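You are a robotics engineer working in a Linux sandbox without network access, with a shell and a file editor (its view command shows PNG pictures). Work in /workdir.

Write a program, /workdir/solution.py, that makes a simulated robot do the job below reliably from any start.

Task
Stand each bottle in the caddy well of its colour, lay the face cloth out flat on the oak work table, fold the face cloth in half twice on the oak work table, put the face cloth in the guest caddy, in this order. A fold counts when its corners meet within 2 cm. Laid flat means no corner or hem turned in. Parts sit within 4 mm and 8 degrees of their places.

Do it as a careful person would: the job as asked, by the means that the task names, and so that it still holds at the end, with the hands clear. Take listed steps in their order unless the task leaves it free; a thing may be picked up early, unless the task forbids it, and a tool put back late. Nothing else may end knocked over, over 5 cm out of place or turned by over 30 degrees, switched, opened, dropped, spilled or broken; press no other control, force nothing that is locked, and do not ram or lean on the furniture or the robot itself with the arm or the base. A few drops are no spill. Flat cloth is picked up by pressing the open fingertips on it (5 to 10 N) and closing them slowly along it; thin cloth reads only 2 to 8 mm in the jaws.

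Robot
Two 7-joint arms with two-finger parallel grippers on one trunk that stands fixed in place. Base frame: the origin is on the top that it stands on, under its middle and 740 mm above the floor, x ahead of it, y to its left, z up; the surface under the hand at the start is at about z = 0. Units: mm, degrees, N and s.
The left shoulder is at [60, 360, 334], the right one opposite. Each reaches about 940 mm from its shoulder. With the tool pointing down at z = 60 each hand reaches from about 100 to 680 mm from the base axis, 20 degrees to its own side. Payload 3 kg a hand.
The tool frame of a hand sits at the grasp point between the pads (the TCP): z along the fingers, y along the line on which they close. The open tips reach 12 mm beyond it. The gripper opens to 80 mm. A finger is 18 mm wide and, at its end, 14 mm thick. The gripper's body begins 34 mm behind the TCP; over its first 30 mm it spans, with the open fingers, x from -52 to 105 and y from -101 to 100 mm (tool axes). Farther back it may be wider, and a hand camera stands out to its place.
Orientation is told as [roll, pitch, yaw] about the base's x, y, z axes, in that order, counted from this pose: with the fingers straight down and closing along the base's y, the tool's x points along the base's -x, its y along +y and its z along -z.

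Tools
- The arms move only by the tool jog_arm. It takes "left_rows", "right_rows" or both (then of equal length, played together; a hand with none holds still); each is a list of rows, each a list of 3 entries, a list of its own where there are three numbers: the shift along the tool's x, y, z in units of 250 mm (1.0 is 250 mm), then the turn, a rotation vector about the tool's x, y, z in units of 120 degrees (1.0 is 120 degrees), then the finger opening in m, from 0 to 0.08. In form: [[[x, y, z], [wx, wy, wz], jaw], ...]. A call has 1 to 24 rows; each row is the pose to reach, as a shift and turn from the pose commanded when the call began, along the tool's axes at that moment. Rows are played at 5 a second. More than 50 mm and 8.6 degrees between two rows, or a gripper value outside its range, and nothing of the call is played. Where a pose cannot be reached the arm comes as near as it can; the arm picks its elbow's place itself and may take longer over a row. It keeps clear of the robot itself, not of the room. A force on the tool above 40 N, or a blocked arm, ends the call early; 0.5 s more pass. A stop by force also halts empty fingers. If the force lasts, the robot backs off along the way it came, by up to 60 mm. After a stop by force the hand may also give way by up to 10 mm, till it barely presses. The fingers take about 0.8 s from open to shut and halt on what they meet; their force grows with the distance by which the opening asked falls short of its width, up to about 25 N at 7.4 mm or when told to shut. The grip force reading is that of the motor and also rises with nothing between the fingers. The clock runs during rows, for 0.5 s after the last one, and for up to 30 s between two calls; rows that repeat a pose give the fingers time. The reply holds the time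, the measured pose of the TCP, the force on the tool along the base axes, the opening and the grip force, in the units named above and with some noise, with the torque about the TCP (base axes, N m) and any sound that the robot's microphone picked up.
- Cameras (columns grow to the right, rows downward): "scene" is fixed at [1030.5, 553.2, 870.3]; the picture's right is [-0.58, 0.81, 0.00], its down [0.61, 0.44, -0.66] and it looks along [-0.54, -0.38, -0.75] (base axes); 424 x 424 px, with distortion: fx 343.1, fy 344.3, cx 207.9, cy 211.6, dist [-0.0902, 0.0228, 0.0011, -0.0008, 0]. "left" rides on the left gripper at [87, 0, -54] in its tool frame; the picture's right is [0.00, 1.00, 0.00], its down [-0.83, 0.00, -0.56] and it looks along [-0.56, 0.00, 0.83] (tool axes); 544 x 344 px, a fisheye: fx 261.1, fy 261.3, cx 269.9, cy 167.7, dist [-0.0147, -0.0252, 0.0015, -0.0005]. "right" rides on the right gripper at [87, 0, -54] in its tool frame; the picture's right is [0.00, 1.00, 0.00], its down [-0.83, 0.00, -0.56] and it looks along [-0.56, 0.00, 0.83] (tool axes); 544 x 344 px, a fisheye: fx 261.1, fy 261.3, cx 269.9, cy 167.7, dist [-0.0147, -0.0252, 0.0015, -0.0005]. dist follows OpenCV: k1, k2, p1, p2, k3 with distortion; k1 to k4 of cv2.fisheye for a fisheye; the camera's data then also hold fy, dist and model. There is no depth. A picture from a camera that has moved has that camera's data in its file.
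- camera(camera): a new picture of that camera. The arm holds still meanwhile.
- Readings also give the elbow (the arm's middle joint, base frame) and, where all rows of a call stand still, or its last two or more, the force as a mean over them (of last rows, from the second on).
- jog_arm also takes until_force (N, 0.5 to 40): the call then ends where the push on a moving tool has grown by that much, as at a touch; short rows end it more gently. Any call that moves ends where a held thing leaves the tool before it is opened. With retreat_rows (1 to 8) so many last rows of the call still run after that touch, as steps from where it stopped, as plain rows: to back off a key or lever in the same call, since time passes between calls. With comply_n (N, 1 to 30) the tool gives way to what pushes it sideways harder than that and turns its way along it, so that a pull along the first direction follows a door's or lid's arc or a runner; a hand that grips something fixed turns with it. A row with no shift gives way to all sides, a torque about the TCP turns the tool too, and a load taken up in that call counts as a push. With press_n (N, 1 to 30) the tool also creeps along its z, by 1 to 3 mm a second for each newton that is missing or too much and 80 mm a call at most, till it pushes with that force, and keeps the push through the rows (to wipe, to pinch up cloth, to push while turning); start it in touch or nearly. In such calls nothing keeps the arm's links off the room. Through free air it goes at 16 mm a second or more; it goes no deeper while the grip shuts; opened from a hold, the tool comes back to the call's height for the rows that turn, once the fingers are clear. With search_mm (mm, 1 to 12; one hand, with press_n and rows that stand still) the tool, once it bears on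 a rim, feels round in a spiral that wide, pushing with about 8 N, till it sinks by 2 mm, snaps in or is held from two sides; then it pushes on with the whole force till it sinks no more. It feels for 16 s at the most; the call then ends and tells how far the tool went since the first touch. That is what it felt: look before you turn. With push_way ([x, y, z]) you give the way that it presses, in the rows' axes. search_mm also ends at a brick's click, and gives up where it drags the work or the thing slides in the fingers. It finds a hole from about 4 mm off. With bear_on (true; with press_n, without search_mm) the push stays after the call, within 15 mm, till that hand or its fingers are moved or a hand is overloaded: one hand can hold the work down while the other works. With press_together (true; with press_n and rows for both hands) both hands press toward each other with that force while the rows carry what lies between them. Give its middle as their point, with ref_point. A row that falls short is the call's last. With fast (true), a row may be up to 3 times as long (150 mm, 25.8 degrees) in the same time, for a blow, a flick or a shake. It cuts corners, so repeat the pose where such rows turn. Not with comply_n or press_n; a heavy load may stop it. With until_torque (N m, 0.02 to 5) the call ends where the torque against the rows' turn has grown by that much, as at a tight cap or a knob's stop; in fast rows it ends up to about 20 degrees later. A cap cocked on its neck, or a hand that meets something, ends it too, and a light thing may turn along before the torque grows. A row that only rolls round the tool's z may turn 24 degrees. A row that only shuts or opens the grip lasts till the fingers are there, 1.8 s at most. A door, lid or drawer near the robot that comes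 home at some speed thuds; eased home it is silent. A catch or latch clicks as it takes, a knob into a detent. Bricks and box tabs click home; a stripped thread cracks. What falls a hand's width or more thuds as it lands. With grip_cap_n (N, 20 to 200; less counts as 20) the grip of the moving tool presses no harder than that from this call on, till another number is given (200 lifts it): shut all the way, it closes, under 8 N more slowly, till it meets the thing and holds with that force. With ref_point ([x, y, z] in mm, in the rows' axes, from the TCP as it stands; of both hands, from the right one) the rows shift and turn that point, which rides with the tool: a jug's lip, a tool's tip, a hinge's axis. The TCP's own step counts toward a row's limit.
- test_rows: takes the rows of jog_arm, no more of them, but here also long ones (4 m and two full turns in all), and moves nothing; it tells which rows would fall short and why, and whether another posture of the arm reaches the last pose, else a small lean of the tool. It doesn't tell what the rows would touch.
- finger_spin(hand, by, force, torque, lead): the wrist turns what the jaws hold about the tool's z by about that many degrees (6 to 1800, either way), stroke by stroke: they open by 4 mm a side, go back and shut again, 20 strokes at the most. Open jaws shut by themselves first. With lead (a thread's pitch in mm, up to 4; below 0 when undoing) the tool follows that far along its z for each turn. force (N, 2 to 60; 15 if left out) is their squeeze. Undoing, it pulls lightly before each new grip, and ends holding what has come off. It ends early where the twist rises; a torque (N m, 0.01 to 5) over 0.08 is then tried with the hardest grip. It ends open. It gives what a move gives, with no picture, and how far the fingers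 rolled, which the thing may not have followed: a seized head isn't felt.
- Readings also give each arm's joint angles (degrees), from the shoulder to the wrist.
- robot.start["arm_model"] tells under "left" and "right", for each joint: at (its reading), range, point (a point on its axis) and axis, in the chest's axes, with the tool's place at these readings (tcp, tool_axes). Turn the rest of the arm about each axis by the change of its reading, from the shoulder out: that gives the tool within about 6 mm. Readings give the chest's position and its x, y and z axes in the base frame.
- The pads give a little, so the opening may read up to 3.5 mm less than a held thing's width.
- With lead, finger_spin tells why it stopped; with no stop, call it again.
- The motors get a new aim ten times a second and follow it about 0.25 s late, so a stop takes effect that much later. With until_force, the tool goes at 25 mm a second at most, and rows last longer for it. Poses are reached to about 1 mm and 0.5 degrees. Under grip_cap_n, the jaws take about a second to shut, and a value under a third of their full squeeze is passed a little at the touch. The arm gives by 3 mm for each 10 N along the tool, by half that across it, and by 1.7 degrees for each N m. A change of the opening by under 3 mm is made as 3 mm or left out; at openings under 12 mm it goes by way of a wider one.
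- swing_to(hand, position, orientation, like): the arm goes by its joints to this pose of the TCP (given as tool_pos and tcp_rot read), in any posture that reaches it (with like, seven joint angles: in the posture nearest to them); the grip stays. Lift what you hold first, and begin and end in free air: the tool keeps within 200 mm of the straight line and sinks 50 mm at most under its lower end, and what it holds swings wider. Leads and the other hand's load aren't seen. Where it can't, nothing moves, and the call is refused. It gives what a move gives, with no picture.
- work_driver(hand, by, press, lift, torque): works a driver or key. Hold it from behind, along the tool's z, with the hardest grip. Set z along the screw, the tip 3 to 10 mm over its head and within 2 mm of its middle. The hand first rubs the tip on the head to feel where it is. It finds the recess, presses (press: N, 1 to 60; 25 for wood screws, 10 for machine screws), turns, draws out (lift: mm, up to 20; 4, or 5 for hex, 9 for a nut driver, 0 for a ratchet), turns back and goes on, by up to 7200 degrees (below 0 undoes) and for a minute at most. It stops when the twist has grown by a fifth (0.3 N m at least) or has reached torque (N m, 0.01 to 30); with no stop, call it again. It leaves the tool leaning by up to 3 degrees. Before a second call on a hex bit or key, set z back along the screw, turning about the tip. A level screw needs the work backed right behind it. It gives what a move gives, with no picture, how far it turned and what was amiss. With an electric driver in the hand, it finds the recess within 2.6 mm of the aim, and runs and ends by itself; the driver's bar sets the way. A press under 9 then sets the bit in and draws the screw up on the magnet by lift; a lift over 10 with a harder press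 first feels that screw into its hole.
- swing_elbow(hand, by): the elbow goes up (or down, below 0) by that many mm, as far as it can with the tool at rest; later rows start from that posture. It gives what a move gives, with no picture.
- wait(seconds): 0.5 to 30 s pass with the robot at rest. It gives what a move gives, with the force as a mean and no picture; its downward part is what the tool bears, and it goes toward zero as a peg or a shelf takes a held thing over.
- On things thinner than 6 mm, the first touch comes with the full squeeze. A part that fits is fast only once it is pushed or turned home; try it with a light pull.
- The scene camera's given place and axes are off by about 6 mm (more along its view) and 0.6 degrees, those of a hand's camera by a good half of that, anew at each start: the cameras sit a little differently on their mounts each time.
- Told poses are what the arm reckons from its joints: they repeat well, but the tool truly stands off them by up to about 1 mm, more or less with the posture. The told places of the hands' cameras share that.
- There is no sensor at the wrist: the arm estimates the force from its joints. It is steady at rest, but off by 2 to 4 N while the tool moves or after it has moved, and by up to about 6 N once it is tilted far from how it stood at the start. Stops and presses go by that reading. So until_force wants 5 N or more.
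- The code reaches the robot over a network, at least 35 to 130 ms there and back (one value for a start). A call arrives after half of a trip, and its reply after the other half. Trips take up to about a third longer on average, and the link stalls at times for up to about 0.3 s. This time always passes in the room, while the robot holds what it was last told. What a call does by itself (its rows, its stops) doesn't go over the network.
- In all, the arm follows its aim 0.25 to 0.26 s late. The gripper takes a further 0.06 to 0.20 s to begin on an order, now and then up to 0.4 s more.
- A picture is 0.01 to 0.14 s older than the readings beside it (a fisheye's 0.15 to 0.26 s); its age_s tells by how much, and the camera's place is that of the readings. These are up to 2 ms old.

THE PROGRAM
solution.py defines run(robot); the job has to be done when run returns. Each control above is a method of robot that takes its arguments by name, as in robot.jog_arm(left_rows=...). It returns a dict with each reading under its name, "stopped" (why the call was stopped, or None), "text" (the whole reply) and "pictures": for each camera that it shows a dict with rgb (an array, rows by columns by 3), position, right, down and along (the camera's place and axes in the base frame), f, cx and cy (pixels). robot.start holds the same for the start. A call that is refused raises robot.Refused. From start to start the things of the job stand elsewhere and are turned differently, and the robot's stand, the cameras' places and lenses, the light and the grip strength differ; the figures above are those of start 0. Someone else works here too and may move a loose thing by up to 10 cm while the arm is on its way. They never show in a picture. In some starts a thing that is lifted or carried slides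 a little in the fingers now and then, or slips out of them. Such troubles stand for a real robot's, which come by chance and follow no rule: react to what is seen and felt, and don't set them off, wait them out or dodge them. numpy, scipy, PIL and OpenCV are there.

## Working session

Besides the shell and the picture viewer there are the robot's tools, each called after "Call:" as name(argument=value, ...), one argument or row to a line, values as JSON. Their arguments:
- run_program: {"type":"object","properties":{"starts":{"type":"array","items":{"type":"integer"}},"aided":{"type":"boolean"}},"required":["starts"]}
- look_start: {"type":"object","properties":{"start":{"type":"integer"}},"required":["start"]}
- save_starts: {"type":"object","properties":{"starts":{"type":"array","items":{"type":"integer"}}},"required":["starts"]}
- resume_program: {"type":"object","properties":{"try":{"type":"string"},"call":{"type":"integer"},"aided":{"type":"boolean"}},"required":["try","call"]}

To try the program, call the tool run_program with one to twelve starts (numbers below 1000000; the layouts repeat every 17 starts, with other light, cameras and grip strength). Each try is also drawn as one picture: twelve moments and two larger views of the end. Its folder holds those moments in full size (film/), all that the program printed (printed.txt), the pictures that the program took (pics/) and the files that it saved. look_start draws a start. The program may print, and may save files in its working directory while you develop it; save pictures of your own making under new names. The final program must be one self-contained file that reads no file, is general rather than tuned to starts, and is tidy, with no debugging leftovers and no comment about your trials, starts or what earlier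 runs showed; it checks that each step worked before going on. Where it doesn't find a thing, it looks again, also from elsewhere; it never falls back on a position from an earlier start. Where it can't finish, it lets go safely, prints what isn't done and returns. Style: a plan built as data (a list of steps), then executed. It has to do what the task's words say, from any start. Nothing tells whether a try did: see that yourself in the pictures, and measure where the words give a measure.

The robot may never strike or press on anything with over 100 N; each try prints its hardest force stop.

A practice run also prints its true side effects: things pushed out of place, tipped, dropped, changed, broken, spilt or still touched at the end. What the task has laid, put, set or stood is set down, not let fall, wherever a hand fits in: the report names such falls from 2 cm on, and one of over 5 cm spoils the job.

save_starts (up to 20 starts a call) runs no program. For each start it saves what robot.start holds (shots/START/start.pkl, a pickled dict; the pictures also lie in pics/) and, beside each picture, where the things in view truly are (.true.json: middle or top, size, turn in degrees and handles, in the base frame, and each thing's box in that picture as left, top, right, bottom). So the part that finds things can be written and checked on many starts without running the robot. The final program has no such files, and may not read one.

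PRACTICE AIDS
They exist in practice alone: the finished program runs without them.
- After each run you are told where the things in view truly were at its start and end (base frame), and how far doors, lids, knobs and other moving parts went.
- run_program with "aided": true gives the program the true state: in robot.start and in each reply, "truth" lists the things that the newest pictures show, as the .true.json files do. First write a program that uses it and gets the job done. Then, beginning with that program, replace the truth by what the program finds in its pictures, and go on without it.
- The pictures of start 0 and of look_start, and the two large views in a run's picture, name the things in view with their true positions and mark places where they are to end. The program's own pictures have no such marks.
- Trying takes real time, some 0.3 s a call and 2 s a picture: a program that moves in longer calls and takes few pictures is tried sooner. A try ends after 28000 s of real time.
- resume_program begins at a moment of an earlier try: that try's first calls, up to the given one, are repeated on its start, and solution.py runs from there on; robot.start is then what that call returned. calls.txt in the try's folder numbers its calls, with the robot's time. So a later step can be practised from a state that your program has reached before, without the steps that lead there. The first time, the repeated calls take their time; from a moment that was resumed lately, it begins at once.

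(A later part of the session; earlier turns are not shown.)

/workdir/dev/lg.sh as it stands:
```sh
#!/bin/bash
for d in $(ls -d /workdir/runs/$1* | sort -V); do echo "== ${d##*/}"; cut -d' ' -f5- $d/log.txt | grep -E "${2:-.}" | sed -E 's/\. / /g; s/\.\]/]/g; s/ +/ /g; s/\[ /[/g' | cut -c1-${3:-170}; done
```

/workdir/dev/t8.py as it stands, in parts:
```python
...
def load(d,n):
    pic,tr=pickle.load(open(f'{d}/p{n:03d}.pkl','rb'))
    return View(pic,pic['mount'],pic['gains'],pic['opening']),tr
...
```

Call:
run_program(
  starts=[0,1,2,3,4,5,6,7,8,9,10,11],
  aided=true,
)

```text
start 0: the program ran to its end; ended at 158 s after 75 calls; force stops 0; side effects: none; picture: runs/027_start0/film.png
truly, at the start (base frame, mm): after sun bottle middle [363.0, 375.0, 44.0], turned -102.0 degrees; bath foam bottle middle [443.0, 255.0, 44.0], turned -93.0 degrees; hand wash bottle middle [504.0, 411.0, 39.0], turned 60.0 degrees; bath salts bottle middle [363.0, 255.0, 37.0], turned -75.0 degrees; shampoo bottle middle [403.0, 315.0, 44.0], turned -66.0 degrees; face cloth middle [416.0, -17.0, 12.0], its own corners [[471.0, 97.0, 3.0], [387.0, 151.0, 3.0], [327.0, -131.0, 10.0], [445.0, -185.0, 3.0]], 43% lying open; oak work table top [353.0, 0.0, 0.0], turned -90.0 degrees; guest caddy top [340.0, -325.0, 5.0], turned -90.0 degrees; toiletries tray middle [403.0, 315.0, 6.0], turned -90.0 degrees; yellow t-shirt middle [641.0, -371.0, 32.0], its own corners (two of the hem, then the upper outer ends) [[562.0, -376.0, 1.0], [634.0, -367.0, 1.0], [690.0, -469.0, 1.0], [586.0, -294.0, 1.0]], the middle of its top edge [725.0, -393.0, 5.0], 20% lying open
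truly, at the end (base frame, mm): after sun bottle middle [363.0, 375.0, 44.0], turned -102.0 degrees; bath foam bottle middle [443.0, 255.0, 44.0], turned -93.0 degrees; hand wash bottle middle [504.0, 411.0, 39.0], turned 60.0 degrees; bath salts bottle middle [363.0, 255.0, 37.0], turned -75.0 degrees; shampoo bottle middle [403.0, 315.0, 44.0], turned -66.0 degrees; face cloth middle [337.0, -320.0, 20.0], its own corners [[260.0, -258.0, 8.0], [265.0, -263.0, 14.0], [269.0, -249.0, 13.0], [264.0, -260.0, 27.0]], 25% lying open; oak work table top [353.0, 0.0, 0.0], turned -90.0 degrees; guest caddy top [340.0, -325.0, 5.0], turned -90.0 degrees; guest caddy middle [378.0, -325.0, 14.0], turned -90.0 degrees; yellow t-shirt middle [641.0, -371.0, 32.0], its own corners (two of the hem, then the upper outer ends) [[562.0, -376.0, 1.0], [634.0, -367.0, 1.0], [690.0, -469.0, 1.0], [586.0, -294.0, 1.0]], the middle of its top edge [725.0, -393.0, 5.0], 20% lying open; toiletries tray middle [403.0, 315.0, 6.0], turned -90.0 degrees

start 1: the program ran to its end; ended at 186 s after 85 calls; force stops 0; side effects: none; picture: runs/027_start1/film.png
truly, at the start (base frame, mm): after sun bottle middle [333.0, 292.0, 44.0], turned -104.0 degrees; bath foam bottle middle [408.0, 169.0, 44.0], turned -95.0 degrees; hand wash bottle middle [413.0, 289.0, 44.0], turned -86.0 degrees; bath salts bottle middle [328.0, 172.0, 37.0], turned -77.0 degrees; shampoo bottle middle [371.0, 231.0, 44.0], turned -68.0 degrees; face cloth middle [306.0, -154.0, 14.0], its own corners [[365.0, -41.0, 3.0], [281.0, 13.0, 3.0], [215.0, -264.0, 11.0], [313.0, -313.0, 35.0]], 41% lying open; oak work table top [303.0, -100.0, 0.0], turned -90.0 degrees; guest caddy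 top [291.0, -425.0, 5.0], turned -90.0 degrees; toiletries tray middle [371.0, 231.0, 6.0], turned -92.0 degrees; guest caddy middle [328.0, -425.0, 14.0], turned -90.0 degrees; yellow t-shirt middle [591.0, -471.0, 32.0], its own corners (two of the hem, then the upper outer ends) [[512.0, -475.0, 1.0], [584.0, -467.0, 1.0], [640.0, -569.0, 1.0], [536.0, -394.0, 1.0]], the middle of its top edge [675.0, -493.0, 5.0], 20% lying open
truly, at the end (base frame, mm): after sun bottle middle [333.0, 292.0, 44.0], turned -104.0 degrees; bath foam bottle middle [408.0, 169.0, 44.0], turned -95.0 degrees; hand wash bottle middle [413.0, 289.0, 44.0], turned -86.0 degrees; bath salts bottle middle [328.0, 172.0, 37.0], turned -77.0 degrees; shampoo bottle middle [371.0, 231.0, 44.0], turned -68.0 degrees; face cloth middle [291.0, -426.0, 18.0], its own corners [[223.0, -355.0, 8.0], [228.0, -348.0, 15.0], [238.0, -338.0, 16.0], [231.0, -353.0, 27.0]], 26% lying open; oak work table top [303.0, -100.0, 0.0], turned -90.0 degrees; guest caddy top [291.0, -425.0, 5.0], turned -90.0 degrees; guest caddy middle [328.0, -425.0, 14.0], turned -90.0 degrees; yellow t-shirt middle [591.0, -471.0, 32.0], its own corners (two of the hem, then the upper outer ends) [[512.0, -475.0, 1.0], [584.0, -467.0, 1.0], [640.0, -569.0, 1.0], [536.0, -394.0, 1.0]], the middle of its top edge [675.0, -493.0, 5.0], 20% lying open

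start 2: the program ran to its end; ended at 189 s after 85 calls; force stops 0; side effects: none; picture: runs/027_start2/film.png
truly, at the start (base frame, mm): after sun bottle middle [377.0, 324.0, 44.0], turned -103.0 degrees; bath foam bottle middle [455.0, 202.0, 44.0], turned -94.0 degrees; hand wash bottle middle [481.0, 394.0, 39.0], turned -160.0 degrees; bath salts bottle middle [375.0, 204.0, 37.0], turned -76.0 degrees; shampoo bottle middle [416.0, 263.0, 44.0], turned -67.0 degrees; face cloth middle [364.0, -104.0, 14.0], its own corners [[428.0, 6.0, 3.0], [347.0, 65.0, 3.0], [267.0, -209.0, 11.0], [363.0, -264.0, 36.0]], 42% lying open; oak work table top [353.0, -50.0, 0.0], turned -90.0 degrees; guest caddy top [340.0, -375.0, 5.0], turned -90.0 degrees; toiletries tray middle [416.0, 263.0, 6.0], turned -91.0 degrees; guest caddy middle [378.0, -375.0, 14.0], turned -90.0 degrees; yellow t-shirt middle [641.0, -421.0, 32.0], its own corners (two of the hem, then the upper outer ends) [[562.0, -426.0, 1.0], [634.0, -417.0, 1.0], [690.0, -519.0, 1.0], [586.0, -344.0, 1.0]], the middle of its top edge [725.0, -443.0, 5.0], 20% lying open
truly, at the end (base frame, mm): after sun bottle middle [377.0, 324.0, 44.0], turned -103.0 degrees; bath foam bottle middle [455.0, 202.0, 44.0], turned -94.0 degrees; hand wash bottle middle [481.0, 394.0, 39.0], turned -160.0 degrees; bath salts bottle middle [375.0, 204.0, 37.0], turned -76.0 degrees; shampoo bottle middle [416.0, 263.0, 44.0], turned -67.0 degrees; face cloth middle [340.0, -375.0, 19.0], its own corners [[264.0, -308.0, 8.0], [265.0, -312.0, 14.0], [268.0, -304.0, 18.0], [270.0, -309.0, 29.0]], 26% lying open; oak work table top [353.0, -50.0, 0.0], turned -90.0 degrees; guest caddy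 top [340.0, -375.0, 5.0], turned -90.0 degrees; guest caddy middle [378.0, -375.0, 14.0], turned -90.0 degrees; yellow t-shirt middle [641.0, -421.0, 32.0], its own corners (two of the hem, then the upper outer ends) [[562.0, -426.0, 1.0], [634.0, -417.0, 1.0], [690.0, -519.0, 1.0], [586.0, -344.0, 1.0]], the middle of its top edge [725.0, -443.0, 5.0], 20% lying open

start 3: the program ran to its end; ended at 190 s after 85 calls; force stops 0; side effects: none; picture: runs/027_start3/film.png
truly, at the start (base frame, mm): after sun bottle middle [311.0, 320.0, 44.0], turned -100.0 degrees; bath foam bottle middle [396.0, 203.0, 44.0], turned -91.0 degrees; hand wash bottle middle [405.0, 411.0, 39.0], turned -153.0 degrees; bath salts bottle middle [316.0, 200.0, 37.0], turned -73.0 degrees; shampoo bottle middle [354.0, 262.0, 44.0], turned -64.0 degrees; face cloth middle [315.0, -39.0, 12.0], its own corners [[377.0, 72.0, 3.0], [297.0, 131.0, 3.0], [218.0, -146.0, 10.0], [332.0, -209.0, 3.0]], 42% lying open; oak work table top [303.0, -50.0, 0.0], turned -90.0 degrees; guest caddy top [290.0, -375.0, 5.0], turned -90.0 degrees; toiletries tray middle [354.0, 262.0, 6.0], turned -88.0 degrees
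truly, at the end (base frame, mm): after sun bottle middle [311.0, 320.0, 44.0], turned -100.0 degrees; bath foam bottle middle [394.0, 202.0, 44.0], turned -101.0 degrees; hand wash bottle middle [405.0, 411.0, 39.0], turned -153.0 degrees; bath salts bottle middle [316.0, 200.0, 37.0], turned -73.0 degrees; shampoo bottle middle [354.0, 262.0, 44.0], turned -64.0 degrees; face cloth middle [294.0, -372.0, 18.0], its own corners [[227.0, -306.0, 8.0], [227.0, -296.0, 13.0], [232.0, -283.0, 17.0], [242.0, -296.0, 28.0]], 26% lying open; oak work table top [303.0, -50.0, 0.0], turned -90.0 degrees; guest caddy top [290.0, -375.0, 5.0], turned -90.0 degrees; guest caddy middle [328.0, -375.0, 14.0], turned -90.0 degrees; yellow t-shirt middle [591.0, -421.0, 32.0], its own corners (two of the hem, then the upper outer ends) [[512.0, -426.0, 1.0], [584.0, -417.0, 1.0], [640.0, -519.0, 1.0], [536.0, -344.0, 1.0]], the middle of its top edge [675.0, -443.0, 5.0], 20% lying open

start 4: the program ran to its end; ended at 185 s after 85 calls; force stops 0; side effects: none; picture: runs/027_start4/film.png
truly, at the start (base frame, mm): after sun bottle middle [363.0, 275.0, 44.0], turned -102.0 degrees; bath foam bottle middle [443.0, 155.0, 44.0], turned -93.0 degrees; hand wash bottle middle [462.0, 367.0, 39.0], turned -19.0 degrees; bath salts bottle middle [363.0, 155.0, 37.0], turned -75.0 degrees; shampoo bottle middle [403.0, 215.0, 44.0], turned -66.0 degrees; face cloth middle [411.0, -97.0, 12.0], its own corners [[455.0, 22.0, 3.0], [367.0, 68.0, 3.0], [332.0, -218.0, 10.0], [455.0, -262.0, 3.0]], 43% lying open; oak work table top [353.0, -100.0, 0.0], turned -90.0 degrees; guest caddy top [341.0, -425.0, 5.0], turned -90.0 degrees; toiletries tray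 middle [403.0, 215.0, 6.0], turned -90.0 degrees; yellow t-shirt middle [641.0, -471.0, 32.0], its own corners (two of the hem, then the upper outer ends) [[562.0, -475.0, 1.0], [634.0, -467.0, 1.0], [690.0, -569.0, 1.0], [586.0, -394.0, 1.0]], the middle of its top edge [725.0, -493.0, 5.0], 20% lying open; guest caddy middle [378.0, -425.0, 14.0], turned -90.0 degrees
truly, at the end (base frame, mm): after sun bottle middle [363.0, 275.0, 44.0], turned -102.0 degrees; bath foam bottle middle [443.0, 155.0, 44.0], turned -92.0 degrees; hand wash bottle middle [462.0, 367.0, 39.0], turned -19.0 degrees; bath salts bottle middle [363.0, 155.0, 37.0], turned -75.0 degrees; shampoo bottle middle [403.0, 215.0, 44.0], turned -66.0 degrees; face cloth middle [340.0, -420.0, 19.0], its own corners [[267.0, -356.0, 8.0], [270.0, -348.0, 13.0], [273.0, -341.0, 17.0], [274.0, -357.0, 29.0]], 26% lying open; oak work table top [353.0, -100.0, 0.0], turned -90.0 degrees; guest caddy top [341.0, -425.0, 5.0], turned -90.0 degrees; guest caddy middle [378.0, -425.0, 14.0], turned -90.0 degrees; yellow t-shirt middle [641.0, -471.0, 32.0], its own corners (two of the hem, then the upper outer ends) [[562.0, -475.0, 1.0], [634.0, -467.0, 1.0], [690.0, -569.0, 1.0], [586.0, -394.0, 1.0]], the middle of its top edge [725.0, -493.0, 5.0], 20% lying open

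start 5: the program ran to its end; ended at 188 s after 85 calls; force stops 0; side effects: none; picture: runs/027_start5/film.png
truly, at the start (base frame, mm): after sun bottle middle [370.0, 324.0, 44.0], turned -102.0 degrees; bath foam bottle middle [451.0, 205.0, 44.0], turned -93.0 degrees; hand wash bottle middle [440.0, 419.0, 39.0], turned 127.0 degrees; bath salts bottle middle [371.0, 204.0, 37.0], turned -75.0 degrees; shampoo bottle middle [411.0, 265.0, 44.0], turned -66.0 degrees; face cloth middle [344.0, -18.0, 12.0], its own corners [[411.0, 89.0, 3.0], [333.0, 152.0, 3.0], [242.0, -121.0, 10.0], [354.0, -189.0, 3.0]], 43% lying open; oak work table top [353.0, -50.0, 0.0], turned -90.0 degrees; guest caddy top [341.0, -375.0, 5.0], turned -90.0 degrees; toiletries tray middle [411.0, 265.0, 6.0], turned -90.0 degrees
truly, at the end (base frame, mm): after sun bottle middle [370.0, 324.0, 44.0], turned -102.0 degrees; bath foam bottle middle [452.0, 205.0, 44.0], turned -92.0 degrees; hand wash bottle middle [440.0, 419.0, 39.0], turned 127.0 degrees; bath salts bottle middle [371.0, 204.0, 37.0], turned -75.0 degrees; shampoo bottle middle [411.0, 265.0, 44.0], turned -66.0 degrees; face cloth middle [344.0, -372.0, 19.0], its own corners [[275.0, -306.0, 8.0], [278.0, -297.0, 13.0], [290.0, -283.0, 11.0], [282.0, -298.0, 27.0]], 26% lying open; oak work table top [353.0, -50.0, 0.0], turned -90.0 degrees; guest caddy top [341.0, -375.0, 5.0], turned -90.0 degrees; guest caddy middle [378.0, -375.0, 14.0], turned -90.0 degrees; yellow t-shirt middle [641.0, -421.0, 32.0], its own corners (two of the hem, then the upper outer ends) [[562.0, -425.0, 1.0], [634.0, -417.0, 1.0], [690.0, -519.0, 1.0], [586.0, -344.0, 1.0]], the middle of its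 top edge [725.0, -443.0, 5.0], 20% lying open

start 6: the program ran to its end; ended at 189 s after 85 calls; force stops 0; side effects: none; picture: runs/027_start6/film.png
truly, at the start (base frame, mm): after sun bottle middle [363.0, 325.0, 44.0], turned -102.0 degrees; bath foam bottle middle [443.0, 205.0, 44.0], turned -93.0 degrees; hand wash bottle middle [492.0, 422.0, 39.0], turned -167.0 degrees; bath salts bottle middle [363.0, 205.0, 37.0], turned -75.0 degrees; shampoo bottle middle [403.0, 265.0, 44.0], turned -66.0 degrees; face cloth middle [376.0, -90.0, 12.0], its own corners [[428.0, 26.0, 3.0], [343.0, 78.0, 3.0], [289.0, -205.0, 10.0], [402.0, -256.0, 6.0]], 42% lying open; oak work table top [353.0, -50.0, 0.0], turned -90.0 degrees; guest caddy top [340.0, -375.0, 5.0], turned -90.0 degrees; toiletries tray middle [403.0, 265.0, 6.0], turned -90.0 degrees; yellow t-shirt middle [641.0, -421.0, 32.0], its own corners (two of the hem, then the upper outer ends) [[562.0, -425.0, 1.0], [634.0, -417.0, 1.0], [690.0, -519.0, 1.0], [586.0, -344.0, 1.0]], the middle of its top edge [725.0, -443.0, 5.0], 20% lying open; guest caddy middle [378.0, -375.0, 14.0], turned -90.0 degrees
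truly, at the end (base frame, mm): after sun bottle middle [363.0, 325.0, 44.0], turned -102.0 degrees; bath foam bottle middle [443.0, 205.0, 44.0], turned -91.0 degrees; hand wash bottle middle [492.0, 422.0, 39.0], turned -167.0 degrees; bath salts bottle middle [363.0, 205.0, 37.0], turned -75.0 degrees; shampoo bottle middle [403.0, 265.0, 44.0], turned -66.0 degrees; face cloth middle [348.0, -363.0, 20.0], its own corners [[279.0, -298.0, 8.0], [292.0, -283.0, 11.0], [287.0, -284.0, 17.0], [297.0, -288.0, 25.0]], 25% lying open; oak work table top [353.0, -50.0, 0.0], turned -90.0 degrees; guest caddy top [341.0, -375.0, 5.0], turned -90.0 degrees; guest caddy middle [378.0, -375.0, 14.0], turned -90.0 degrees; yellow t-shirt middle [641.0, -421.0, 32.0], its own corners (two of the hem, then the upper outer ends) [[562.0, -425.0, 1.0], [634.0, -417.0, 1.0], [690.0, -519.0, 1.0], [586.0, -344.0, 1.0]], the middle of its top edge [725.0, -443.0, 5.0], 20% lying open

start 7: the program ran to its end; ended at 185 s after 85 calls; force stops 0; side effects: none; picture: runs/027_start7/film.png
truly, at the start (base frame, mm): after sun bottle middle [313.0, 275.0, 44.0], turned -102.0 degrees; bath foam bottle middle [393.0, 155.0, 44.0], turned -93.0 degrees; hand wash bottle middle [385.0, 368.0, 39.0], turned 127.0 degrees; bath salts bottle middle [313.0, 155.0, 37.0], turned -75.0 degrees; shampoo bottle middle [353.0, 215.0, 44.0], turned -66.0 degrees; face cloth middle [338.0, -141.0, 12.0], its own corners [[389.0, -24.0, 3.0], [303.0, 26.0, 3.0], [252.0, -257.0, 10.0], [365.0, -306.0, 6.0]], 42% lying open; oak work table top [303.0, -100.0, 0.0], turned -90.0 degrees; guest caddy top [290.0, -425.0, 5.0], turned -90.0 degrees; toiletries tray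 middle [353.0, 215.0, 6.0], turned -90.0 degrees
truly, at the end (base frame, mm): after sun bottle middle [313.0, 275.0, 44.0], turned -102.0 degrees; bath foam bottle middle [348.0, 176.0, 19.0], turned -125.0 degrees; hand wash bottle middle [385.0, 368.0, 39.0], turned 127.0 degrees; bath salts bottle middle [313.0, 155.0, 37.0], turned -74.0 degrees; shampoo bottle middle [353.0, 215.0, 44.0], turned -66.0 degrees; face cloth middle [291.0, -422.0, 20.0], its own corners [[209.0, -357.0, 8.0], [215.0, -359.0, 16.0], [222.0, -364.0, 22.0], [214.0, -371.0, 26.0]], 24% lying open; oak work table top [303.0, -100.0, 0.0], turned -90.0 degrees; guest caddy top [291.0, -425.0, 5.0], turned -90.0 degrees; guest caddy middle [328.0, -425.0, 14.0], turned -90.0 degrees; yellow t-shirt middle [591.0, -471.0, 32.0], its own corners (two of the hem, then the upper outer ends) [[512.0, -475.0, 1.0], [584.0, -467.0, 1.0], [640.0, -569.0, 1.0], [536.0, -394.0, 1.0]], the middle of its top edge [675.0, -493.0, 5.0], 20% lying open

start 8: the program ran to its end; ended at 209 s after 95 calls; force stops 0; side effects: none; picture: runs/027_start8/film.png
truly, at the start (base frame, mm): after sun bottle middle [381.0, 283.0, 44.0], turned -106.0 degrees; bath foam bottle middle [452.0, 158.0, 44.0], turned -97.0 degrees; hand wash bottle middle [438.0, 283.0, 44.0], turned 102.0 degrees; bath salts bottle middle [373.0, 164.0, 37.0], turned -79.0 degrees; shampoo bottle middle [417.0, 221.0, 44.0], turned -70.0 degrees; face cloth middle [378.0, -87.0, 12.0], its own corners [[429.0, 29.0, 3.0], [344.0, 80.0, 4.0], [292.0, -203.0, 10.0], [412.0, -254.0, 3.0]], 43% lying open; oak work table top [353.0, -100.0, 0.0], turned -90.0 degrees; guest caddy top [340.0,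 -425.0, 5.0], turned -90.0 degrees; toiletries tray middle [417.0, 221.0, 6.0], turned -94.0 degrees
truly, at the end (base frame, mm): after sun bottle middle [381.0, 283.0, 44.0], turned -106.0 degrees; bath foam bottle middle [452.0, 158.0, 44.0], turned -98.0 degrees; hand wash bottle middle [438.0, 283.0, 44.0], turned 102.0 degrees; bath salts bottle middle [373.0, 164.0, 37.0], turned -79.0 degrees; shampoo bottle middle [417.0, 221.0, 44.0], turned -70.0 degrees; face cloth middle [335.0, -417.0, 19.0], its own corners [[256.0, -347.0, 8.0], [260.0, -357.0, 17.0], [264.0, -352.0, 21.0], [260.0, -362.0, 28.0]], 26% lying open; oak work table top [353.0, -100.0, 0.0], turned -90.0 degrees; guest caddy top [340.0, -425.0, 5.0], turned -90.0 degrees; guest caddy middle [378.0, -425.0, 14.0], turned -90.0 degrees; yellow t-shirt middle [641.0, -471.0, 32.0], its own corners (two of the hem, then the upper outer ends) [[562.0, -476.0, 1.0], [634.0, -467.0, 1.0], [690.0, -569.0, 1.0], [586.0, -394.0, 1.0]], the middle of its top edge [725.0, -493.0, 5.0], 20% lying open

start 9: the program ran to its end; ended at 188 s after 85 calls; force stops 0; side effects: none; picture: runs/027_start9/film.png
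truly, at the start (base frame, mm): after sun bottle middle [313.0, 275.0, 44.0], turned -102.0 degrees; bath foam bottle middle [393.0, 155.0, 44.0], turned -93.0 degrees; hand wash bottle middle [454.0, 292.0, 39.0], turned 46.0 degrees; bath salts bottle middle [313.0, 155.0, 37.0], turned -75.0 degrees; shampoo bottle middle [353.0, 215.0, 44.0], turned -66.0 degrees; face cloth middle [322.0, -113.0, 12.0], its own corners [[381.0, -1.0, 3.0], [299.0, 56.0, 4.0], [228.0, -224.0, 10.0], [345.0, -283.0, 3.0]], 43% lying open; oak work table top [303.0, -100.0, 0.0], turned -90.0 degrees; guest caddy top [291.0, -425.0, 5.0], turned -90.0 degrees; toiletries tray middle [353.0, 215.0, 6.0], turned -90.0 degrees; yellow t-shirt middle [591.0, -471.0, 32.0], its own corners (two of the hem, then the upper outer ends) [[512.0, -475.0, 1.0], [584.0, -467.0, 1.0], [640.0, -569.0, 1.0], [536.0, -394.0, 1.0]], the middle of its top edge [675.0, -493.0, 5.0], 20% lying open; guest caddy middle [328.0, -425.0, 14.0], turned -90.0 degrees
truly, at the end (base frame, mm): after sun bottle middle [313.0, 275.0, 44.0], turned -102.0 degrees; bath foam bottle middle [392.0, 154.0, 44.0], turned -102.0 degrees; hand wash bottle middle [454.0, 292.0, 39.0], turned 46.0 degrees; bath salts bottle middle [313.0, 155.0, 37.0], turned -75.0 degrees; shampoo bottle middle [353.0, 215.0, 44.0], turned -66.0 degrees; face cloth middle [290.0, -423.0, 18.0], its own corners [[214.0, -365.0, 8.0], [216.0, -352.0, 11.0], [216.0, -355.0, 18.0], [219.0, -359.0, 26.0]], 26% lying open; oak work table top [303.0, -100.0, 0.0], turned -90.0 degrees; guest caddy top [291.0, -425.0, 5.0], turned -90.0 degrees; guest caddy middle [328.0, -425.0, 14.0], turned -90.0 degrees; yellow t-shirt middle [591.0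, -471.0, 32.0], its own corners (two of the hem, then the upper outer ends) [[512.0, -475.0, 1.0], [584.0, -467.0, 1.0], [640.0, -569.0, 1.0], [536.0, -394.0, 1.0]], the middle of its top edge [675.0, -493.0, 5.0], 20% lying open

start 10: the program ran to its end; ended at 197 s after 85 calls; force stops 0; side effects: none; picture: runs/027_start10/film.png
truly, at the start (base frame, mm): after sun bottle middle [320.0, 273.0, 44.0], turned -98.0 degrees; bath foam bottle middle [408.0, 158.0, 44.0], turned -89.0 degrees; hand wash bottle middle [403.0, 367.0, 39.0], turned -107.0 degrees; bath salts bottle middle [328.0, 153.0, 37.0], turned -71.0 degrees; shampoo bottle middle [364.0, 215.0, 44.0], turned -62.0 degrees; face cloth middle [323.0, -108.0, 12.0], its own corners [[375.0, 8.0, 3.0], [290.0, 60.0, 3.0], [236.0, -223.0, 10.0], [356.0, -275.0, 3.0]], 43% lying open; oak work table top [303.0, -100.0, 0.0], turned -90.0 degrees; guest caddy top [290.0, -425.0, 5.0], turned -90.0 degrees; toiletries tray middle [364.0, 215.0, 6.0], turned -86.0 degrees
truly, at the end (base frame, mm): after sun bottle middle [320.0, 273.0, 44.0], turned -98.0 degrees; bath foam bottle middle [408.0, 158.0, 44.0], turned -89.0 degrees; hand wash bottle middle [403.0, 367.0, 39.0], turned -107.0 degrees; bath salts bottle middle [328.0, 153.0, 37.0], turned -71.0 degrees; shampoo bottle middle [364.0, 215.0, 44.0], turned -62.0 degrees; face cloth middle [293.0, -423.0, 19.0], its own corners [[226.0, -352.0, 8.0], [233.0, -351.0, 13.0], [234.0, -337.0, 13.0], [227.0, -353.0, 26.0]], 26% lying open; oak work table top [303.0, -100.0, 0.0], turned -90.0 degrees; guest caddy top [290.0, -425.0, 5.0], turned -90.0 degrees; guest caddy middle [328.0, -425.0, 14.0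], turned -90.0 degrees; yellow t-shirt middle [591.0, -471.0, 32.0], its own corners (two of the hem, then the upper outer ends) [[512.0, -476.0, 1.0], [584.0, -467.0, 1.0], [640.0, -569.0, 1.0], [536.0, -394.0, 1.0]], the middle of its top edge [675.0, -493.0, 5.0], 20% lying open

start 11: the program ran to its end; ended at 188 s after 85 calls; force stops 0; side effects: none; picture: runs/027_start11/film.png
truly, at the start (base frame, mm): after sun bottle middle [313.0, 375.0, 44.0], turned -102.0 degrees; bath foam bottle middle [393.0, 255.0, 44.0], turned -93.0 degrees; hand wash bottle middle [382.0, 469.0, 39.0], turned 18.0 degrees; bath salts bottle middle [313.0, 255.0, 37.0], turned -75.0 degrees; shampoo bottle middle [353.0, 315.0, 44.0], turned -66.0 degrees; face cloth middle [311.0, -40.0, 12.0], its own corners [[367.0, 74.0, 3.0], [284.0, 128.0, 3.0], [222.0, -153.0, 10.0], [330.0, -206.0, 8.0]], 42% lying open; oak work table top [303.0, 0.0, 0.0], turned -90.0 degrees; guest caddy top [290.0, -325.0, 5.0], turned -90.0 degrees; toiletries tray middle [353.0, 315.0, 6.0], turned -90.0 degrees
truly, at the end (base frame, mm): after sun bottle middle [313.0, 375.0, 44.0], turned -102.0 degrees; bath foam bottle middle [391.0, 254.0, 44.0], turned -102.0 degrees; hand wash bottle middle [382.0, 469.0, 39.0], turned 18.0 degrees; bath salts bottle middle [313.0, 255.0, 37.0], turned -75.0 degrees; shampoo bottle middle [353.0, 315.0, 44.0], turned -66.0 degrees; face cloth middle [299.0, -325.0, 19.0], its own corners [[232.0, -254.0, 8.0], [238.0, -241.0, 14.0], [239.0, -246.0, 20.0], [249.0, -251.0, 26.0]], 26% lying open; oak work table top [303.0, 0.0, 0.0], turned -90.0 degrees; guest caddy top [290.0, -325.0, 5.0], turned -90.0 degrees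; guest caddy middle [328.0, -325.0, 14.0], turned -90.0 degrees; yellow t-shirt middle [591.0, -371.0, 32.0], its own corners (two of the hem, then the upper outer ends) [[512.0, -376.0, 1.0], [584.0, -367.0, 1.0], [640.0, -469.0, 1.0], [536.0, -294.0, 1.0]], the middle of its top edge [675.0, -393.0, 5.0], 20% lying open; toiletries tray middle [353.0, 315.0, 6.0], turned -90.0 degrees
```

```bash
cd /workdir; python3 dev/st.py 027; python3 dev/f1.py 027
```

```text
#  {nip: Nip(44, 5, 5, 0.6)} 
   1 F2   0,  6   6, 17   9, 10 =18 N   0   0 L -13 -23 B  -4 -12 | d   5,  1   9,  0  -1, -8 -> 23 mid [ 0. -1.] w11.4
   3 F2  -3,  6  -1, 17  15, 12 =19 N   0  -2 L -14 -24 B  -5 -15 | d   3,  4   6,  6   0, -2 -> 24 mid [4. 3.] w9.4
   5 F2   0,  5   6, 15   6,  8 =16 N   0  -2 L  -7 -17 B  -2 -10 | d   3,  4   9,  8   1,  0 -> 27 mid [3. 3.] w9.1
   7 F2   4,  3  11,  3   7,  2 =11 N   0  -3 L -17 -23 B -12 -18 | d   2, -5   2,-10  -2,-16 -> 15 mid [0. 3.] w8.1
   9 F2   1,  9   3, 16   8, 16 =18 N   0  -3 L -18 -24 B -16 -21 | d   1,  4  -1, -6  -3,-10 -> 13 mid [-1.  2.] w9.2
  11 F2  -2,  8   1,  9  10,  9 =13 N   0  -1 L -15 -22 B -10 -15 | d   8,  5   6, -1   7, -6 -> 17 mid [9. 0.] w9.1
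#  {} 
   0 F2  -3,  4   2, 14   2,  5 =14 N   0  -1 L -14 -19 B -10 -14 | d   8, -9   7, -5   2, -7 -> 15 mid [-3.  5.] w13.1
   2 F2   1,  9   5, 12  10,  8 =13 N   0   0 L -18 -21 B -10 -12 | d   0,-13  -1, -8  -4, -9 ->  9 mid [0. 0.] w10.1
   4 F2   0, 10   3, 20   8, 14 =20 N  -1  -2 L -10 -20 B  -9 -19 | d   3, -2   3, -5  -1,-15 -> 16 mid [-1.  5.] w9.4
   6 F2   1,  7  -1,  9  11, 10 =15 N   1  -1 L -12 -20 B  -1  -7 | d  12,  8   9,  5   7,  0 -> 21 mid [ 7. 12.] w11.7
   8 F2   1,  7   8, 12   8,  6 =14 N  -1  -1 L -27 -32 B -26 -31 | d   3,-17   0,-17  -4,-21 -> 16 mid [-5.  8.] w13.9
  10 F2   0,  3   3, 18   4,  9 =18 N   0  -1 L -16 -25 B  -9 -16 | d   7, -2   5, -3  -3,-10 -> 17 mid [3. 2.] w11.0
027_0    nip 19.0  4.4 14.9  6.3 far z 9 4 err 0,2 2,4 -2,1 1,0 | G  -2   4  13   0  13  17 | moved 2 3 7 -1 | S 150 301 144 306 7 | F2 -3 5 2 14 3 7 14
027_1    nip 15.9  8.4 15.2  6.6 far z 7 3 err -1,0 2,3 0,0 0,-0 | G   1   7  11  -4  12  16 | moved -2 0 3 1 | S 152 309 146 310 9 | F2 0 7 6 17 10 11 18
027_10   nip 16.8  7.9 15.5  4.1 far z 8 3 err -0,1 2,5 2,-1 1,-0 | G   0   4   9  -3  11  16 | moved -2 -1 3 -1 | S 150 309 147 307 8 | F2 -1 4 1 18 4 11 18
027_11   nip 15.4  2.8 15.5  3.1 far z 7 3 err -1,2 2,2 0,-2 0,0 | G  -2   7  10   1   8   6 | moved 0 1 4 6 | S 134 306 146 304 9 | F2 -2 8 2 9 11 10 15
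027_2    nip 15.9  6.8 15.2  4.0 far z 7 3 err -0,-0 1,2 0,-2 1,-2 | G   1   8   9  -4  14  16 | moved -1 0 5 -1 | S 150 310 145 308 10 | F2 1 9 5 12 10 9 13
027_3    nip 15.2  2.9 15.1  3.7 far z 11 4 err 1,0 4,1 -1,-2 0,-1 | G  -3   6   6 -13   8   0 | moved 2 -1 5 3 | S 149 307 146 303 7 | F2 -3 7 -1 17 15 12 19
027_4    nip 15.2  2.9 15.0  6.1 far z 6 3 err 0,1 0,3 -1,1 0,-1 | G   0  10   8  -4  11  15 | moved 3 0 4 0 | S 151 307 146 310 8 | F2 0 10 3 19 9 14 19
027_5    nip 15.9  8.0 15.1  5.9 far z 8 3 err 1,1 1,2 -2,0 -0,0 | G  -1   4  10   0  11  16 | moved 1 2 3 0 | S 149 307 145 307 7 | F2 0 4 6 15 7 8 16
027_6    nip 16.6  2.9 15.7  3.3 far z 7 4 err -0,0 2,2 0,-1 1,-0 | G   0   7  11  -2  13   5 | moved 2 -3 9 -2 | S 140 304 145 309 7 | F2 0 7 -1 9 11 10 15
027_7    nip 14.9  7.5 16.7  3.1 far z 10 4 err 0,1 3,1 -1,-1 1,1 | G   3   2   9   6  18   8 | moved -4 2 5 -2 | S 143 304 142 306 8 | F2 4 2 11 2 8 2 11
027_8    nip 18.2  4.8 15.6  3.4 far z 9 4 err 1,1 5,4 1,3 1,2 | G   2   6  13   1  11   7 | moved 5 0 7 0 | S 148 304 144 309 7 | F2 1 6 8 11 8 6 14
027_9    nip 15.4  2.7 16.1  7.0 far z 11 4 err 0,1 5,3 2,-1 1,-2 | G   0   8   9  -5  15   6 | moved 2 -2 5 -1 | S 149 307 146 310 9 | F2 2 8 5 16 11 17 20
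```

```bash
cd /workdir; cat > dev/ext.py <<'EOF'
import sys,glob,re,pickle,numpy as np
for pre in sys.argv[1:]:
  for d in sorted(glob.glob(f'/workdir/runs/{pre}*'),key=lambda s:int(s.split('start')[-1])):
    s=d.split('/')[-1].replace('start','').ljust(8); first=None
    for l in open(d+'/log.txt'):
        m=re.search(r' p(\d+)\] (NIP|LAID|BACK\d?|DOWN|OPEN|STOWED) ',l)
        if not m: continue
        pic,tr=pickle.load(open(f'{d}/p{int(m.group(1)):03d}.pkl','rb'))
        t={}
        for x in tr:
            if x['name']=='face cloth': t.update(x)
        c=np.array(t['own_corners'])
        if m.group(2)!='STOWED': hand=pic['pose'][:2]
        rel=c[:,1]-hand[1]
        if first is None: first=rel; s+=' N '+' '.join(f'{v:3.0f}' for v in rel)+f" w{pic['opening']:4.1f}"
        else: s+=f' |{m.group(2)[0]} '+' '.join(f'{v:3.0f}' for v in rel-first)
    print(s)
EOF
python3 dev/ext.py 026 027 025
```

```text
026_0    N 106 107 118 105 w10.8 |L  25  12   8   4 |B   6  -0  -3  -6 |S   6   1  -1  -6
026_1    N 108 108 122 109 w15.8 |L  20  13   9   5 |B  -4  -9 -11 -12 |S  -4  -7  -2   1
026_2    N 107 109 118 104 w10.4 |L  16   8   6   2 |B  -3  -3  -4  -7 |S  -3  -2  -2  -3
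026_3    N 108 114 114 108 w11.8 |L  22  12   2   0 |B  -1  -6 -16 -15 |S  -1  -5 -14 -12
026_4    N 106 107 118 105 w10.1 |L  22  13   9   6 |B   2  -1  -4  -7 |S   2   0  -3  -6
026_5    N 109 110 122 111 w11.8 |L  24  12  10   4 |B  -0  -0  -1  -5 |S  -0   5   4   2
026_6    N 108 110 119 107 w11.3 |L  24  14   7   3 |B   7   1  -5  -9 |S   8   5  -1  -3
026_7    N 109 114 119 111 w11.7 |L  32  13   8   2 |B   6  -3  -8 -13 |S   7   6   3   0
026_8    N 106 110 118 107 w11.6 |L  26  15  13   9 |B   6   1   1  -1 |S   6   2   3   0
026_9    N 104 109 121 108 w10.5 |L  25   7   7   1 |B   1 -11 -11 -17 |S   2  -8  -1  -5
026_10   N 109 114 114 110 w13.1 |L  20  10  -3  -2 |B   2  -7 -19 -16 |S   2  -6 -18 -15
026_11   N 108 114 125 115 w11.5 |L  29  18  15   9 |B  12   6   5   1 |S  13  10  11  10
027_0    N 106 110 120 110 w13.1 |L  17   3   3  -1 |B  -3 -13 -13 -16 |S  -3 -12  -8  -9
027_1    N 112 119 129 122 w11.4 |L  28  17  15   5 |B   8   5   4  -4 |S   8   8   8  -0
027_2    N 102 111 114 110 w10.1 |L  21   6   3   0 |B   2 -11  -8 -10 |S   2 -11  -6  -7
027_3    N 112 118 129 122 w 9.4 |L  25  18  11   3 |B   6   4   1  -7 |S   6  10  12   6
027_4    N 104 114 123 116 w 9.4 |L  22  16  13   4 |B   5   0  -3 -12 |S   5   3   1  -8
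027_5    N 115 119 130 121 w 9.1 |L  22  17  15   7 |B   4   1   2  -4 |S   4   9  12   6
027_6    N 109 117 119 118 w11.7 |L  26  18  13   7 |B   5   8   3  -1 |S   5  12   9   6
027_7    N 116 119 119 115 w 8.1 |L  19  13   2  -1 |B  -2  -8 -14 -17 |S  -2  -7 -12 -15
027_8    N 108 115 119 113 w13.9 |L  26   4   0  -5 |B   5 -15 -20 -25 |S   5 -12 -11 -15
027_9    N 106 114 122 119 w 9.2 |L  22  17   4   1 |B   4   0 -12 -14 |S   4   8  -2  -4
027_10   N 105 109 123 113 w11.0 |L  26  14  10   2 |B   8   1  -1  -7 |S   8   5   5  -1
027_11   N 113 122 122 121 w 9.1 |L  25  20  10   4 |B   7   4  -3  -7 |S   7  11   6   2
025_24   N 128 126 136 119 w 8.7 |L   4   0  -5  -8 |B -23 -26 -31 -33 |S -23 -26 -31 -33
025_25   N 127 131 137 124 w 8.8 |L -21 -28 -41 -51 |B -48 -55 -66 -60 |S -28 -35 -45 -39
025_26   N 121 123 133 118 w 7.4 |L  21  10   6   4 |B  12   2  -2  -3 |S  13  12  10  11
025_27   N 119 122 131 117 w 9.0 |L  22  15  10   8 |B  -3  -5  -7  -8 |S  -3  -5  -3  -4
025_28   N 130 133 144 129 w 8.5 |L  13   9   7   1 |B -14 -18 -19 -24 |S -14 -17 -17 -21
025_29   N 106 109 118 109 w12.2 |L  20  12   8   4 |B   1  -1  -4  -8 |S   1   1  -2  -2
025_30   N 121 124 135 120 w 8.1 |L  10   3  -2  -4 |B -15 -21 -25 -27 |S -15 -21 -24 -20
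025_31   N 120 122 136 124 w 9.1 |L -16 -24 -28 -36 |B -44 -51 -49 -50 |S -27 -34 -23 -25
025_32   N 125 126 137 122 w 8.3 |L  11   9   3  -1 |B   1  -0  -6 -10 |S   2  15  11  13
025_33   N 116 119 131 117 w10.1 |L  18  13  10   8 |B -10  -3  -3  -5 |S -10  -3  -3  -5
025_34   N 130 132 139 124 w 7.8
025_35   N 113 110 119 106 w10.1 |L  20  16  10   8 |B   4   3  -3  -5 |S   4   5  -1  -2
```

```bash
cd /workdir; ls dev; ls runs | cut -c1-3 | uniq -c | tail -12; for f in dev/s1.py dev/s2.py; do echo "## $f"; cat $f; done; dev/lg.sh 022 "VAR|FOLD2|STOW|NIP|LAID|nip|!" 140 | tail -70
```

```text
base.py
c1.py
c2.py
c3.py
c4.py
c5.py
c6.py
cad.py
cam0.py
cl.py
core0.py
devlog.py
e1.py
e2.py
e3.py
e4.py
ext.py
f1.py
hook.py
l1.py
lg.sh
lib0.py
m1.py
mk.sh
moved.py
multi.py
none.py
off.py
s1.py
s2.py
s3.py
s4.py
sheet.py
st.py
t1.py
t2.py
t3.py
t4.py
t5.py
t6.py
t7.py
t8.py
      1 016
      6 017
      6 018
     12 019
      6 020
      6 021
      6 022
      6 023
      6 024
     12 025
     12 026
     12 027
## dev/s1.py
WORK_BESIDE = 315.0
def peek(r, tag, *a, cam='left'):
    r.call('camera', camera=cam); gaps(tag, *a)
def own(): return np.array(truth('face cloth')['own_corners'], float)
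def prepare(robot):
    rig = Rig(robot); job = BottleWork(rig); cloth = ClothWork(rig, job)
    job.find_the_caddy(); cloth.survey()
    for _ in range(5):
        cloth.spread()
        if cloth.lies_flat(): break
    cloth.fold_once(); cloth.is_halved(); cloth.fold_again(); cloth.is_quartered()
    return rig, job, cloth
def straddle(self, depth, advance, pitch, press):
    rig = self.rig
    corners = self.outline.quad()[0]
    k = np.linalg.norm(corners - own()[:, :2].mean(0), axis=1).argmin()
    d = unit(corners.mean(0) - corners[k]); yaw = bearing(d)
    goal = pose(corners[k] + depth * d, 0, yaw, pitch); goal[:2] -= 12 * axes(goal)[:2, 2]
    self.come_down({'left': goal}, 80, 14)
    before = own()[:, :2].mean(0); z0 = rig.pose('left')[2]
    openings = [80] * 3 + list(np.arange(76, 13, -4)) + [0] * 3
    here = rig.pose('left')
    rig.play({'left': [(shifted(here, advance * (80 - max(o, 14)) / 66 * d), o) for o in openings]}, press_n=press)
    rig.call('camera', camera='left')
    gaps('NIP', 'z', z0, rig.pose('left')[2], 'w', rig.width('left'), 'tipdepth', (rig.pose('left')[:2] - own()[:, :2]) @ d)
    return corners, d, yaw
def run(robot):
    rig, job, cloth = prepare(robot)
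    V = [(26, 0, 0, 5), (26, 15, 0, 5), (32, 0, 0, 5), (40, 0, 0, 7), (26, 10, 20, 5), (26, 10, -20, 5)][START % 6]
    note('VAR', V)
    for cycle in range(3):
        corners, d, yaw = straddle(cloth, *V)
        here = rig.pose('left')
        if rig.width('left') > 3:
            try:
                rig.move({'left': [at_level(shifted(here, 20 * d), 90), at_level(shifted(here, 150 * d), 200), at_level(shifted(here, 175 * d), 260)]}, step=20, rest=3)
                peek(rig, 'HANG'); rig.call('camera', camera='scene')
                rig.move({'left': [at_level(shifted(here, a * d), z) for a, z in ((185, 205), (170, 185), (125, 150), (70, 100), (20, 50), (0, 26))]}, step=15, rest=2)
            except Setback as e: note('SETBACK', e)
        peek(rig, 'LAID')
        rig.play({'left': [(rig.pose('left'), o) for o in (25, 40, 55, 70, 80, 80)]})
        rig.move({'left': raised(rig.pose('left'), 80)}, step=20)
        cloth.is_quartered()
## dev/s2.py
def carry(self, to, floor, yaw0, yaw1, opening, press, shift):
    rig = self.rig
    corners = self.outline.quad()[0]; c = corners.mean(0)
    turn = wrap(bearing(corners[1] + corners[2] - corners[0] - corners[3]), 90.0)
    off = unit(own()[:, :2].mean(0) - c) * shift
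    goal = pose(c + off, 0, yaw0 + turn, 20); goal[:2] -= 12 * axes(goal)[:2, 2]
    self.come_down({'right': goal}, opening, 35)
    z0 = rig.pose('right')[2]
    openings = [opening] * 3 + list(np.arange(opening - 4, 19, -4)) + [0] * 3
    rig.play({'right': [(rig.pose('right'), o) for o in openings]}, press_n=press)
    here = rig.pose('right')
    peek(rig, 'NIP', 'z', z0, here[2], 'w', rig.width('right'))
    o2 = Rotation.from_euler('z', yaw1 - yaw0 - turn, degrees=True).apply([*off, 0])[:2]
    end = pose(to + o2, here[2] + floor, yaw1, 20); end[:2] -= 12 * axes(end)[:2, 2]
    rig.move({'right': [at_level(here, 125)]}, step=15, rest=2); peek(rig, 'HANG'); rig.call('camera', camera='scene')
    rig.move({'right': [at_level(end, 125), raised(end, 12)]}, step=15, rest=1)
    rig.touch('right', raised(end, -8), 5, 4)
    peek(rig, 'LAID', rig.pose('right')[2] - end[2])
    rig.play({'right': [(rig.pose('right'), o) for o in list(np.arange(24, opening + 1, 4)) + [opening] * 2]}, press_n=3)
    rig.move({'right': raised(rig.pose('right'), 80)}, step=20)
    self.expected = to
    self.is_quartered()
def run(robot):
    rig, job, cloth = prepare(robot)
    yaw, opening, press, shift = V = [(0, 80, 5, 0), (90, 80, 5, 0), (0, 80, 10, 0), (90, 80, 10, 0), (0, 64, 7, 0), (45, 80, 7, 20)][START % 6]
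    note('VAR', V)
    home = cloth.outline.middle - (0, 70)
    try:
        carry(cloth, job.caddy.bay, 5, yaw, 0 if yaw != 45 else 45, opening, press, shift)
        carry(cloth, home, -5, 0, 0, opening, press, 0)
        carry(cloth, job.caddy.bay, 5, 90, 0, opening, press, 0)
    except Setback as e: note('SETBACK', e); rig.let_go()
nip [(16.0, 3.3), (16.4, 5.1)] 
nip [(16.1, 3.7)] 
nip [(13.1, 0.0), (16.8, 6.8)] 
== 022_start2
nip [(20.8, 6.1), (16.0, 6.5)] 
nip [(15.6, 8.3), (15.0, 4.0)] 
nip [(16.9, 6.5)] 
FOLD2 [2 2 5] [1 15 7] [-1 3 18] 15 | True 
VAR (32, 0, 0, 5) 
NIP [2 0 10] [-2 10 20] [0 -3 35] 13 | z 15.4 15.2 w 10.4 tipdepth [21.04 19.71 29.83 18.8 ] 
LAID [2 0 10] [-1 9 19] [0 -8 33] 17 | 
FOLD2 [-1 -2 9] [-5 10 14] [-11 -10 19] 21 | False 
! jog_arm ['stopped in row 8 (left hand): the force on the tool passed its limit at 40 N (the readings are from after the stop); the command
NIP [-1 -2 9] [-5 10 14] [-11 -10 19] 21 | z 12.2 12.3 w 64.1 tipdepth [7.54 6.77 18.25 7.8 ] 
LAID [1 -1 3] [-4 11 9] [-15 -9 8] 23 | 
FOLD2 [-1 -1 6] [-2 12 9] [-17 -6 14] 23 | False 
NIP [-2 2 11] [-3 17 17] [-3 2 22] 17 | z 24.2 24.1 w 8.6 tipdepth [7.36 10.06 23.81 10.52] 
LAID [-1 1 11] [-2 16 16] [-2 2 22] 16 | 
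FOLD2 [-2 -1 9] [-6 13 11] [-14 -2 23] 17 | False 
== 022_start3
nip [(21.0, 4.4), (15.7, 6.0)] 
nip [(15.3, 2.8), (15.4, 3.4)] 
nip [(17.1, 7.1)] 
FOLD2 [-10 5 4] [-10 21 9] [5 8 20] 23 | True 
VAR (40, 0, 0, 7) 
NIP [-11 1 3] [-10 17 15] [1 1 31] 20 | z 17.8 16.7 w 13.4 tipdepth [20.32 27.87 39.88 20.5 ] 
LAID [-10 1 2] [-9 17 14] [3 1 30] 20 | 
FOLD2 [-10 4 5] [-11 19 13] [2 5 27] 22 | False 
! jog_arm ['stopped in row 5 (left hand): the force on the tool passed its limit at 40 N (the readings are from after the stop); the command
NIP [-10 4 5] [-11 19 13] [2 5 27] 22 | z 12.6 12.5 w 76.9 tipdepth [6.55 15.87 28.29 9.25] 
LAID [30 47 -2] [52 96 -2] [-19 119 26] 121 | 
FOLD2 [30 48 -2] [52 97 -2] [-29 103 17] 110 | False 
! jog_arm ['stopped in row 8 (left hand): the force on the tool passed its limit at 40 N (the readings are from after the stop); the command
! jog_arm ['stopped in row 11 (left hand): the force on the tool passed its limit at 40 N (the readings are from after the stop); the comman
NIP [30 48 -2] [52 97 -2] [-29 103 17] 110 | z 12.4 12.3 w 52.4 tipdepth [-57.67 -49.16 -33.92 31.44] 
LAID [67 99 0] [50 97 2] [-47 152 36] 159 | 
FOLD2 [69 100 -1] [53 97 -1] [-34 181 8] 184 | False 
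== 022_start4
nip [(20.5, 4.3), (15.6, 2.9)] 
nip [(19.4, 2.9), (15.1, 5.4)] 
nip [(16.3, 8.6)] 
FOLD2 [4 3 5] [4 11 9] [5 5 20] 12 | True 
VAR (26, 10, 20, 5) 
NIP [0 -2 6] [1 12 21] [4 2 37] 14 | z 14.8 14.7 w 11.2 tipdepth [22.08 20.59 30.37 20.91] 
LAID [1 -2 7] [1 11 21] [2 -2 33] 13 | 
FOLD2 [3 5 9] [0 14 14] [-1 9 28] 14 | False 
NIP [2 1 5] [2 11 7] [3 5 30] 11 | z 17.8 14.8 w 7.6 tipdepth [18.51 17.81 24.93 19.96] 
LAID [1 1 5] [2 10 8] [4 3 30] 10 | 
FOLD2 [3 5 6] [2 16 11] [2 12 25] 16 | False 
NIP [1 1 7] [-2 10 12] [3 7 27] 10 | z 15.0 14.9 w 8.6 tipdepth [21.04 21.05 29.59 23.95] 
LAID [0 1 8] [-2 10 12] [6 6 30] 10 | 
FOLD2 [2 3 9] [2 15 12] [2 10 25] 15 | False 
== 022_start5
nip [(20.5, 4.4), (15.8, 6.7)] 
nip [(15.5, 8.6), (14.9, 6.5)] 
nip [(16.6, 8.9)] 
FOLD2 [-1 0 6] [3 13 6] [1 1 19] 14 | True 
VAR (26, 10, -20, 5) 
! jog_arm ['stopped in row 12 (left hand): the force on the tool passed its limit at 40 N (the readings are from after the stop); the comman
NIP [-1 -3 12] [0 10 16] [0 -1 27] 13 | z 14.8 14.6 w 42.0 tipdepth [11.69 10.13 19.09 10.94] 
LAID [0 1 4] [3 15 5] [-2 -1 14] 17 | 
FOLD2 [-1 2 6] [0 15 7] [-3 -1 21] 16 | True 
! jog_arm ['stopped in row 8 (left hand): the force on the tool passed its limit at 40 N (the readings are from after the stop); the command
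NIP [-1 1 4] [-3 6 2] [2 6 28] 7 | z 14.7 14.7 w 8.4 tipdepth [11.02 12.41 16.83 12.66] 
LAID [-1 1 4] [-3 6 2] [3 6 29] 7 | 
FOLD2 [0 -2 6] [-2 10 4] [-4 -3 20] 13 | True 
! jog_arm ['stopped in row 11 (left hand): the force on the tool passed its limit at 40 N (the readings are from after the stop); the comman
NIP [0 -1 5] [-2 10 2] [-4 -3 21] 13 | z 14.5 14.6 w 46.5 tipdepth [12.62 11.99 20.45 13.85] 
LAID [25 -16 9] [14 96 21] [118 -116 21] 236 | 
FOLD2 [25 -17 9] [25 104 1] [118 -117 19] 240 | False 
```

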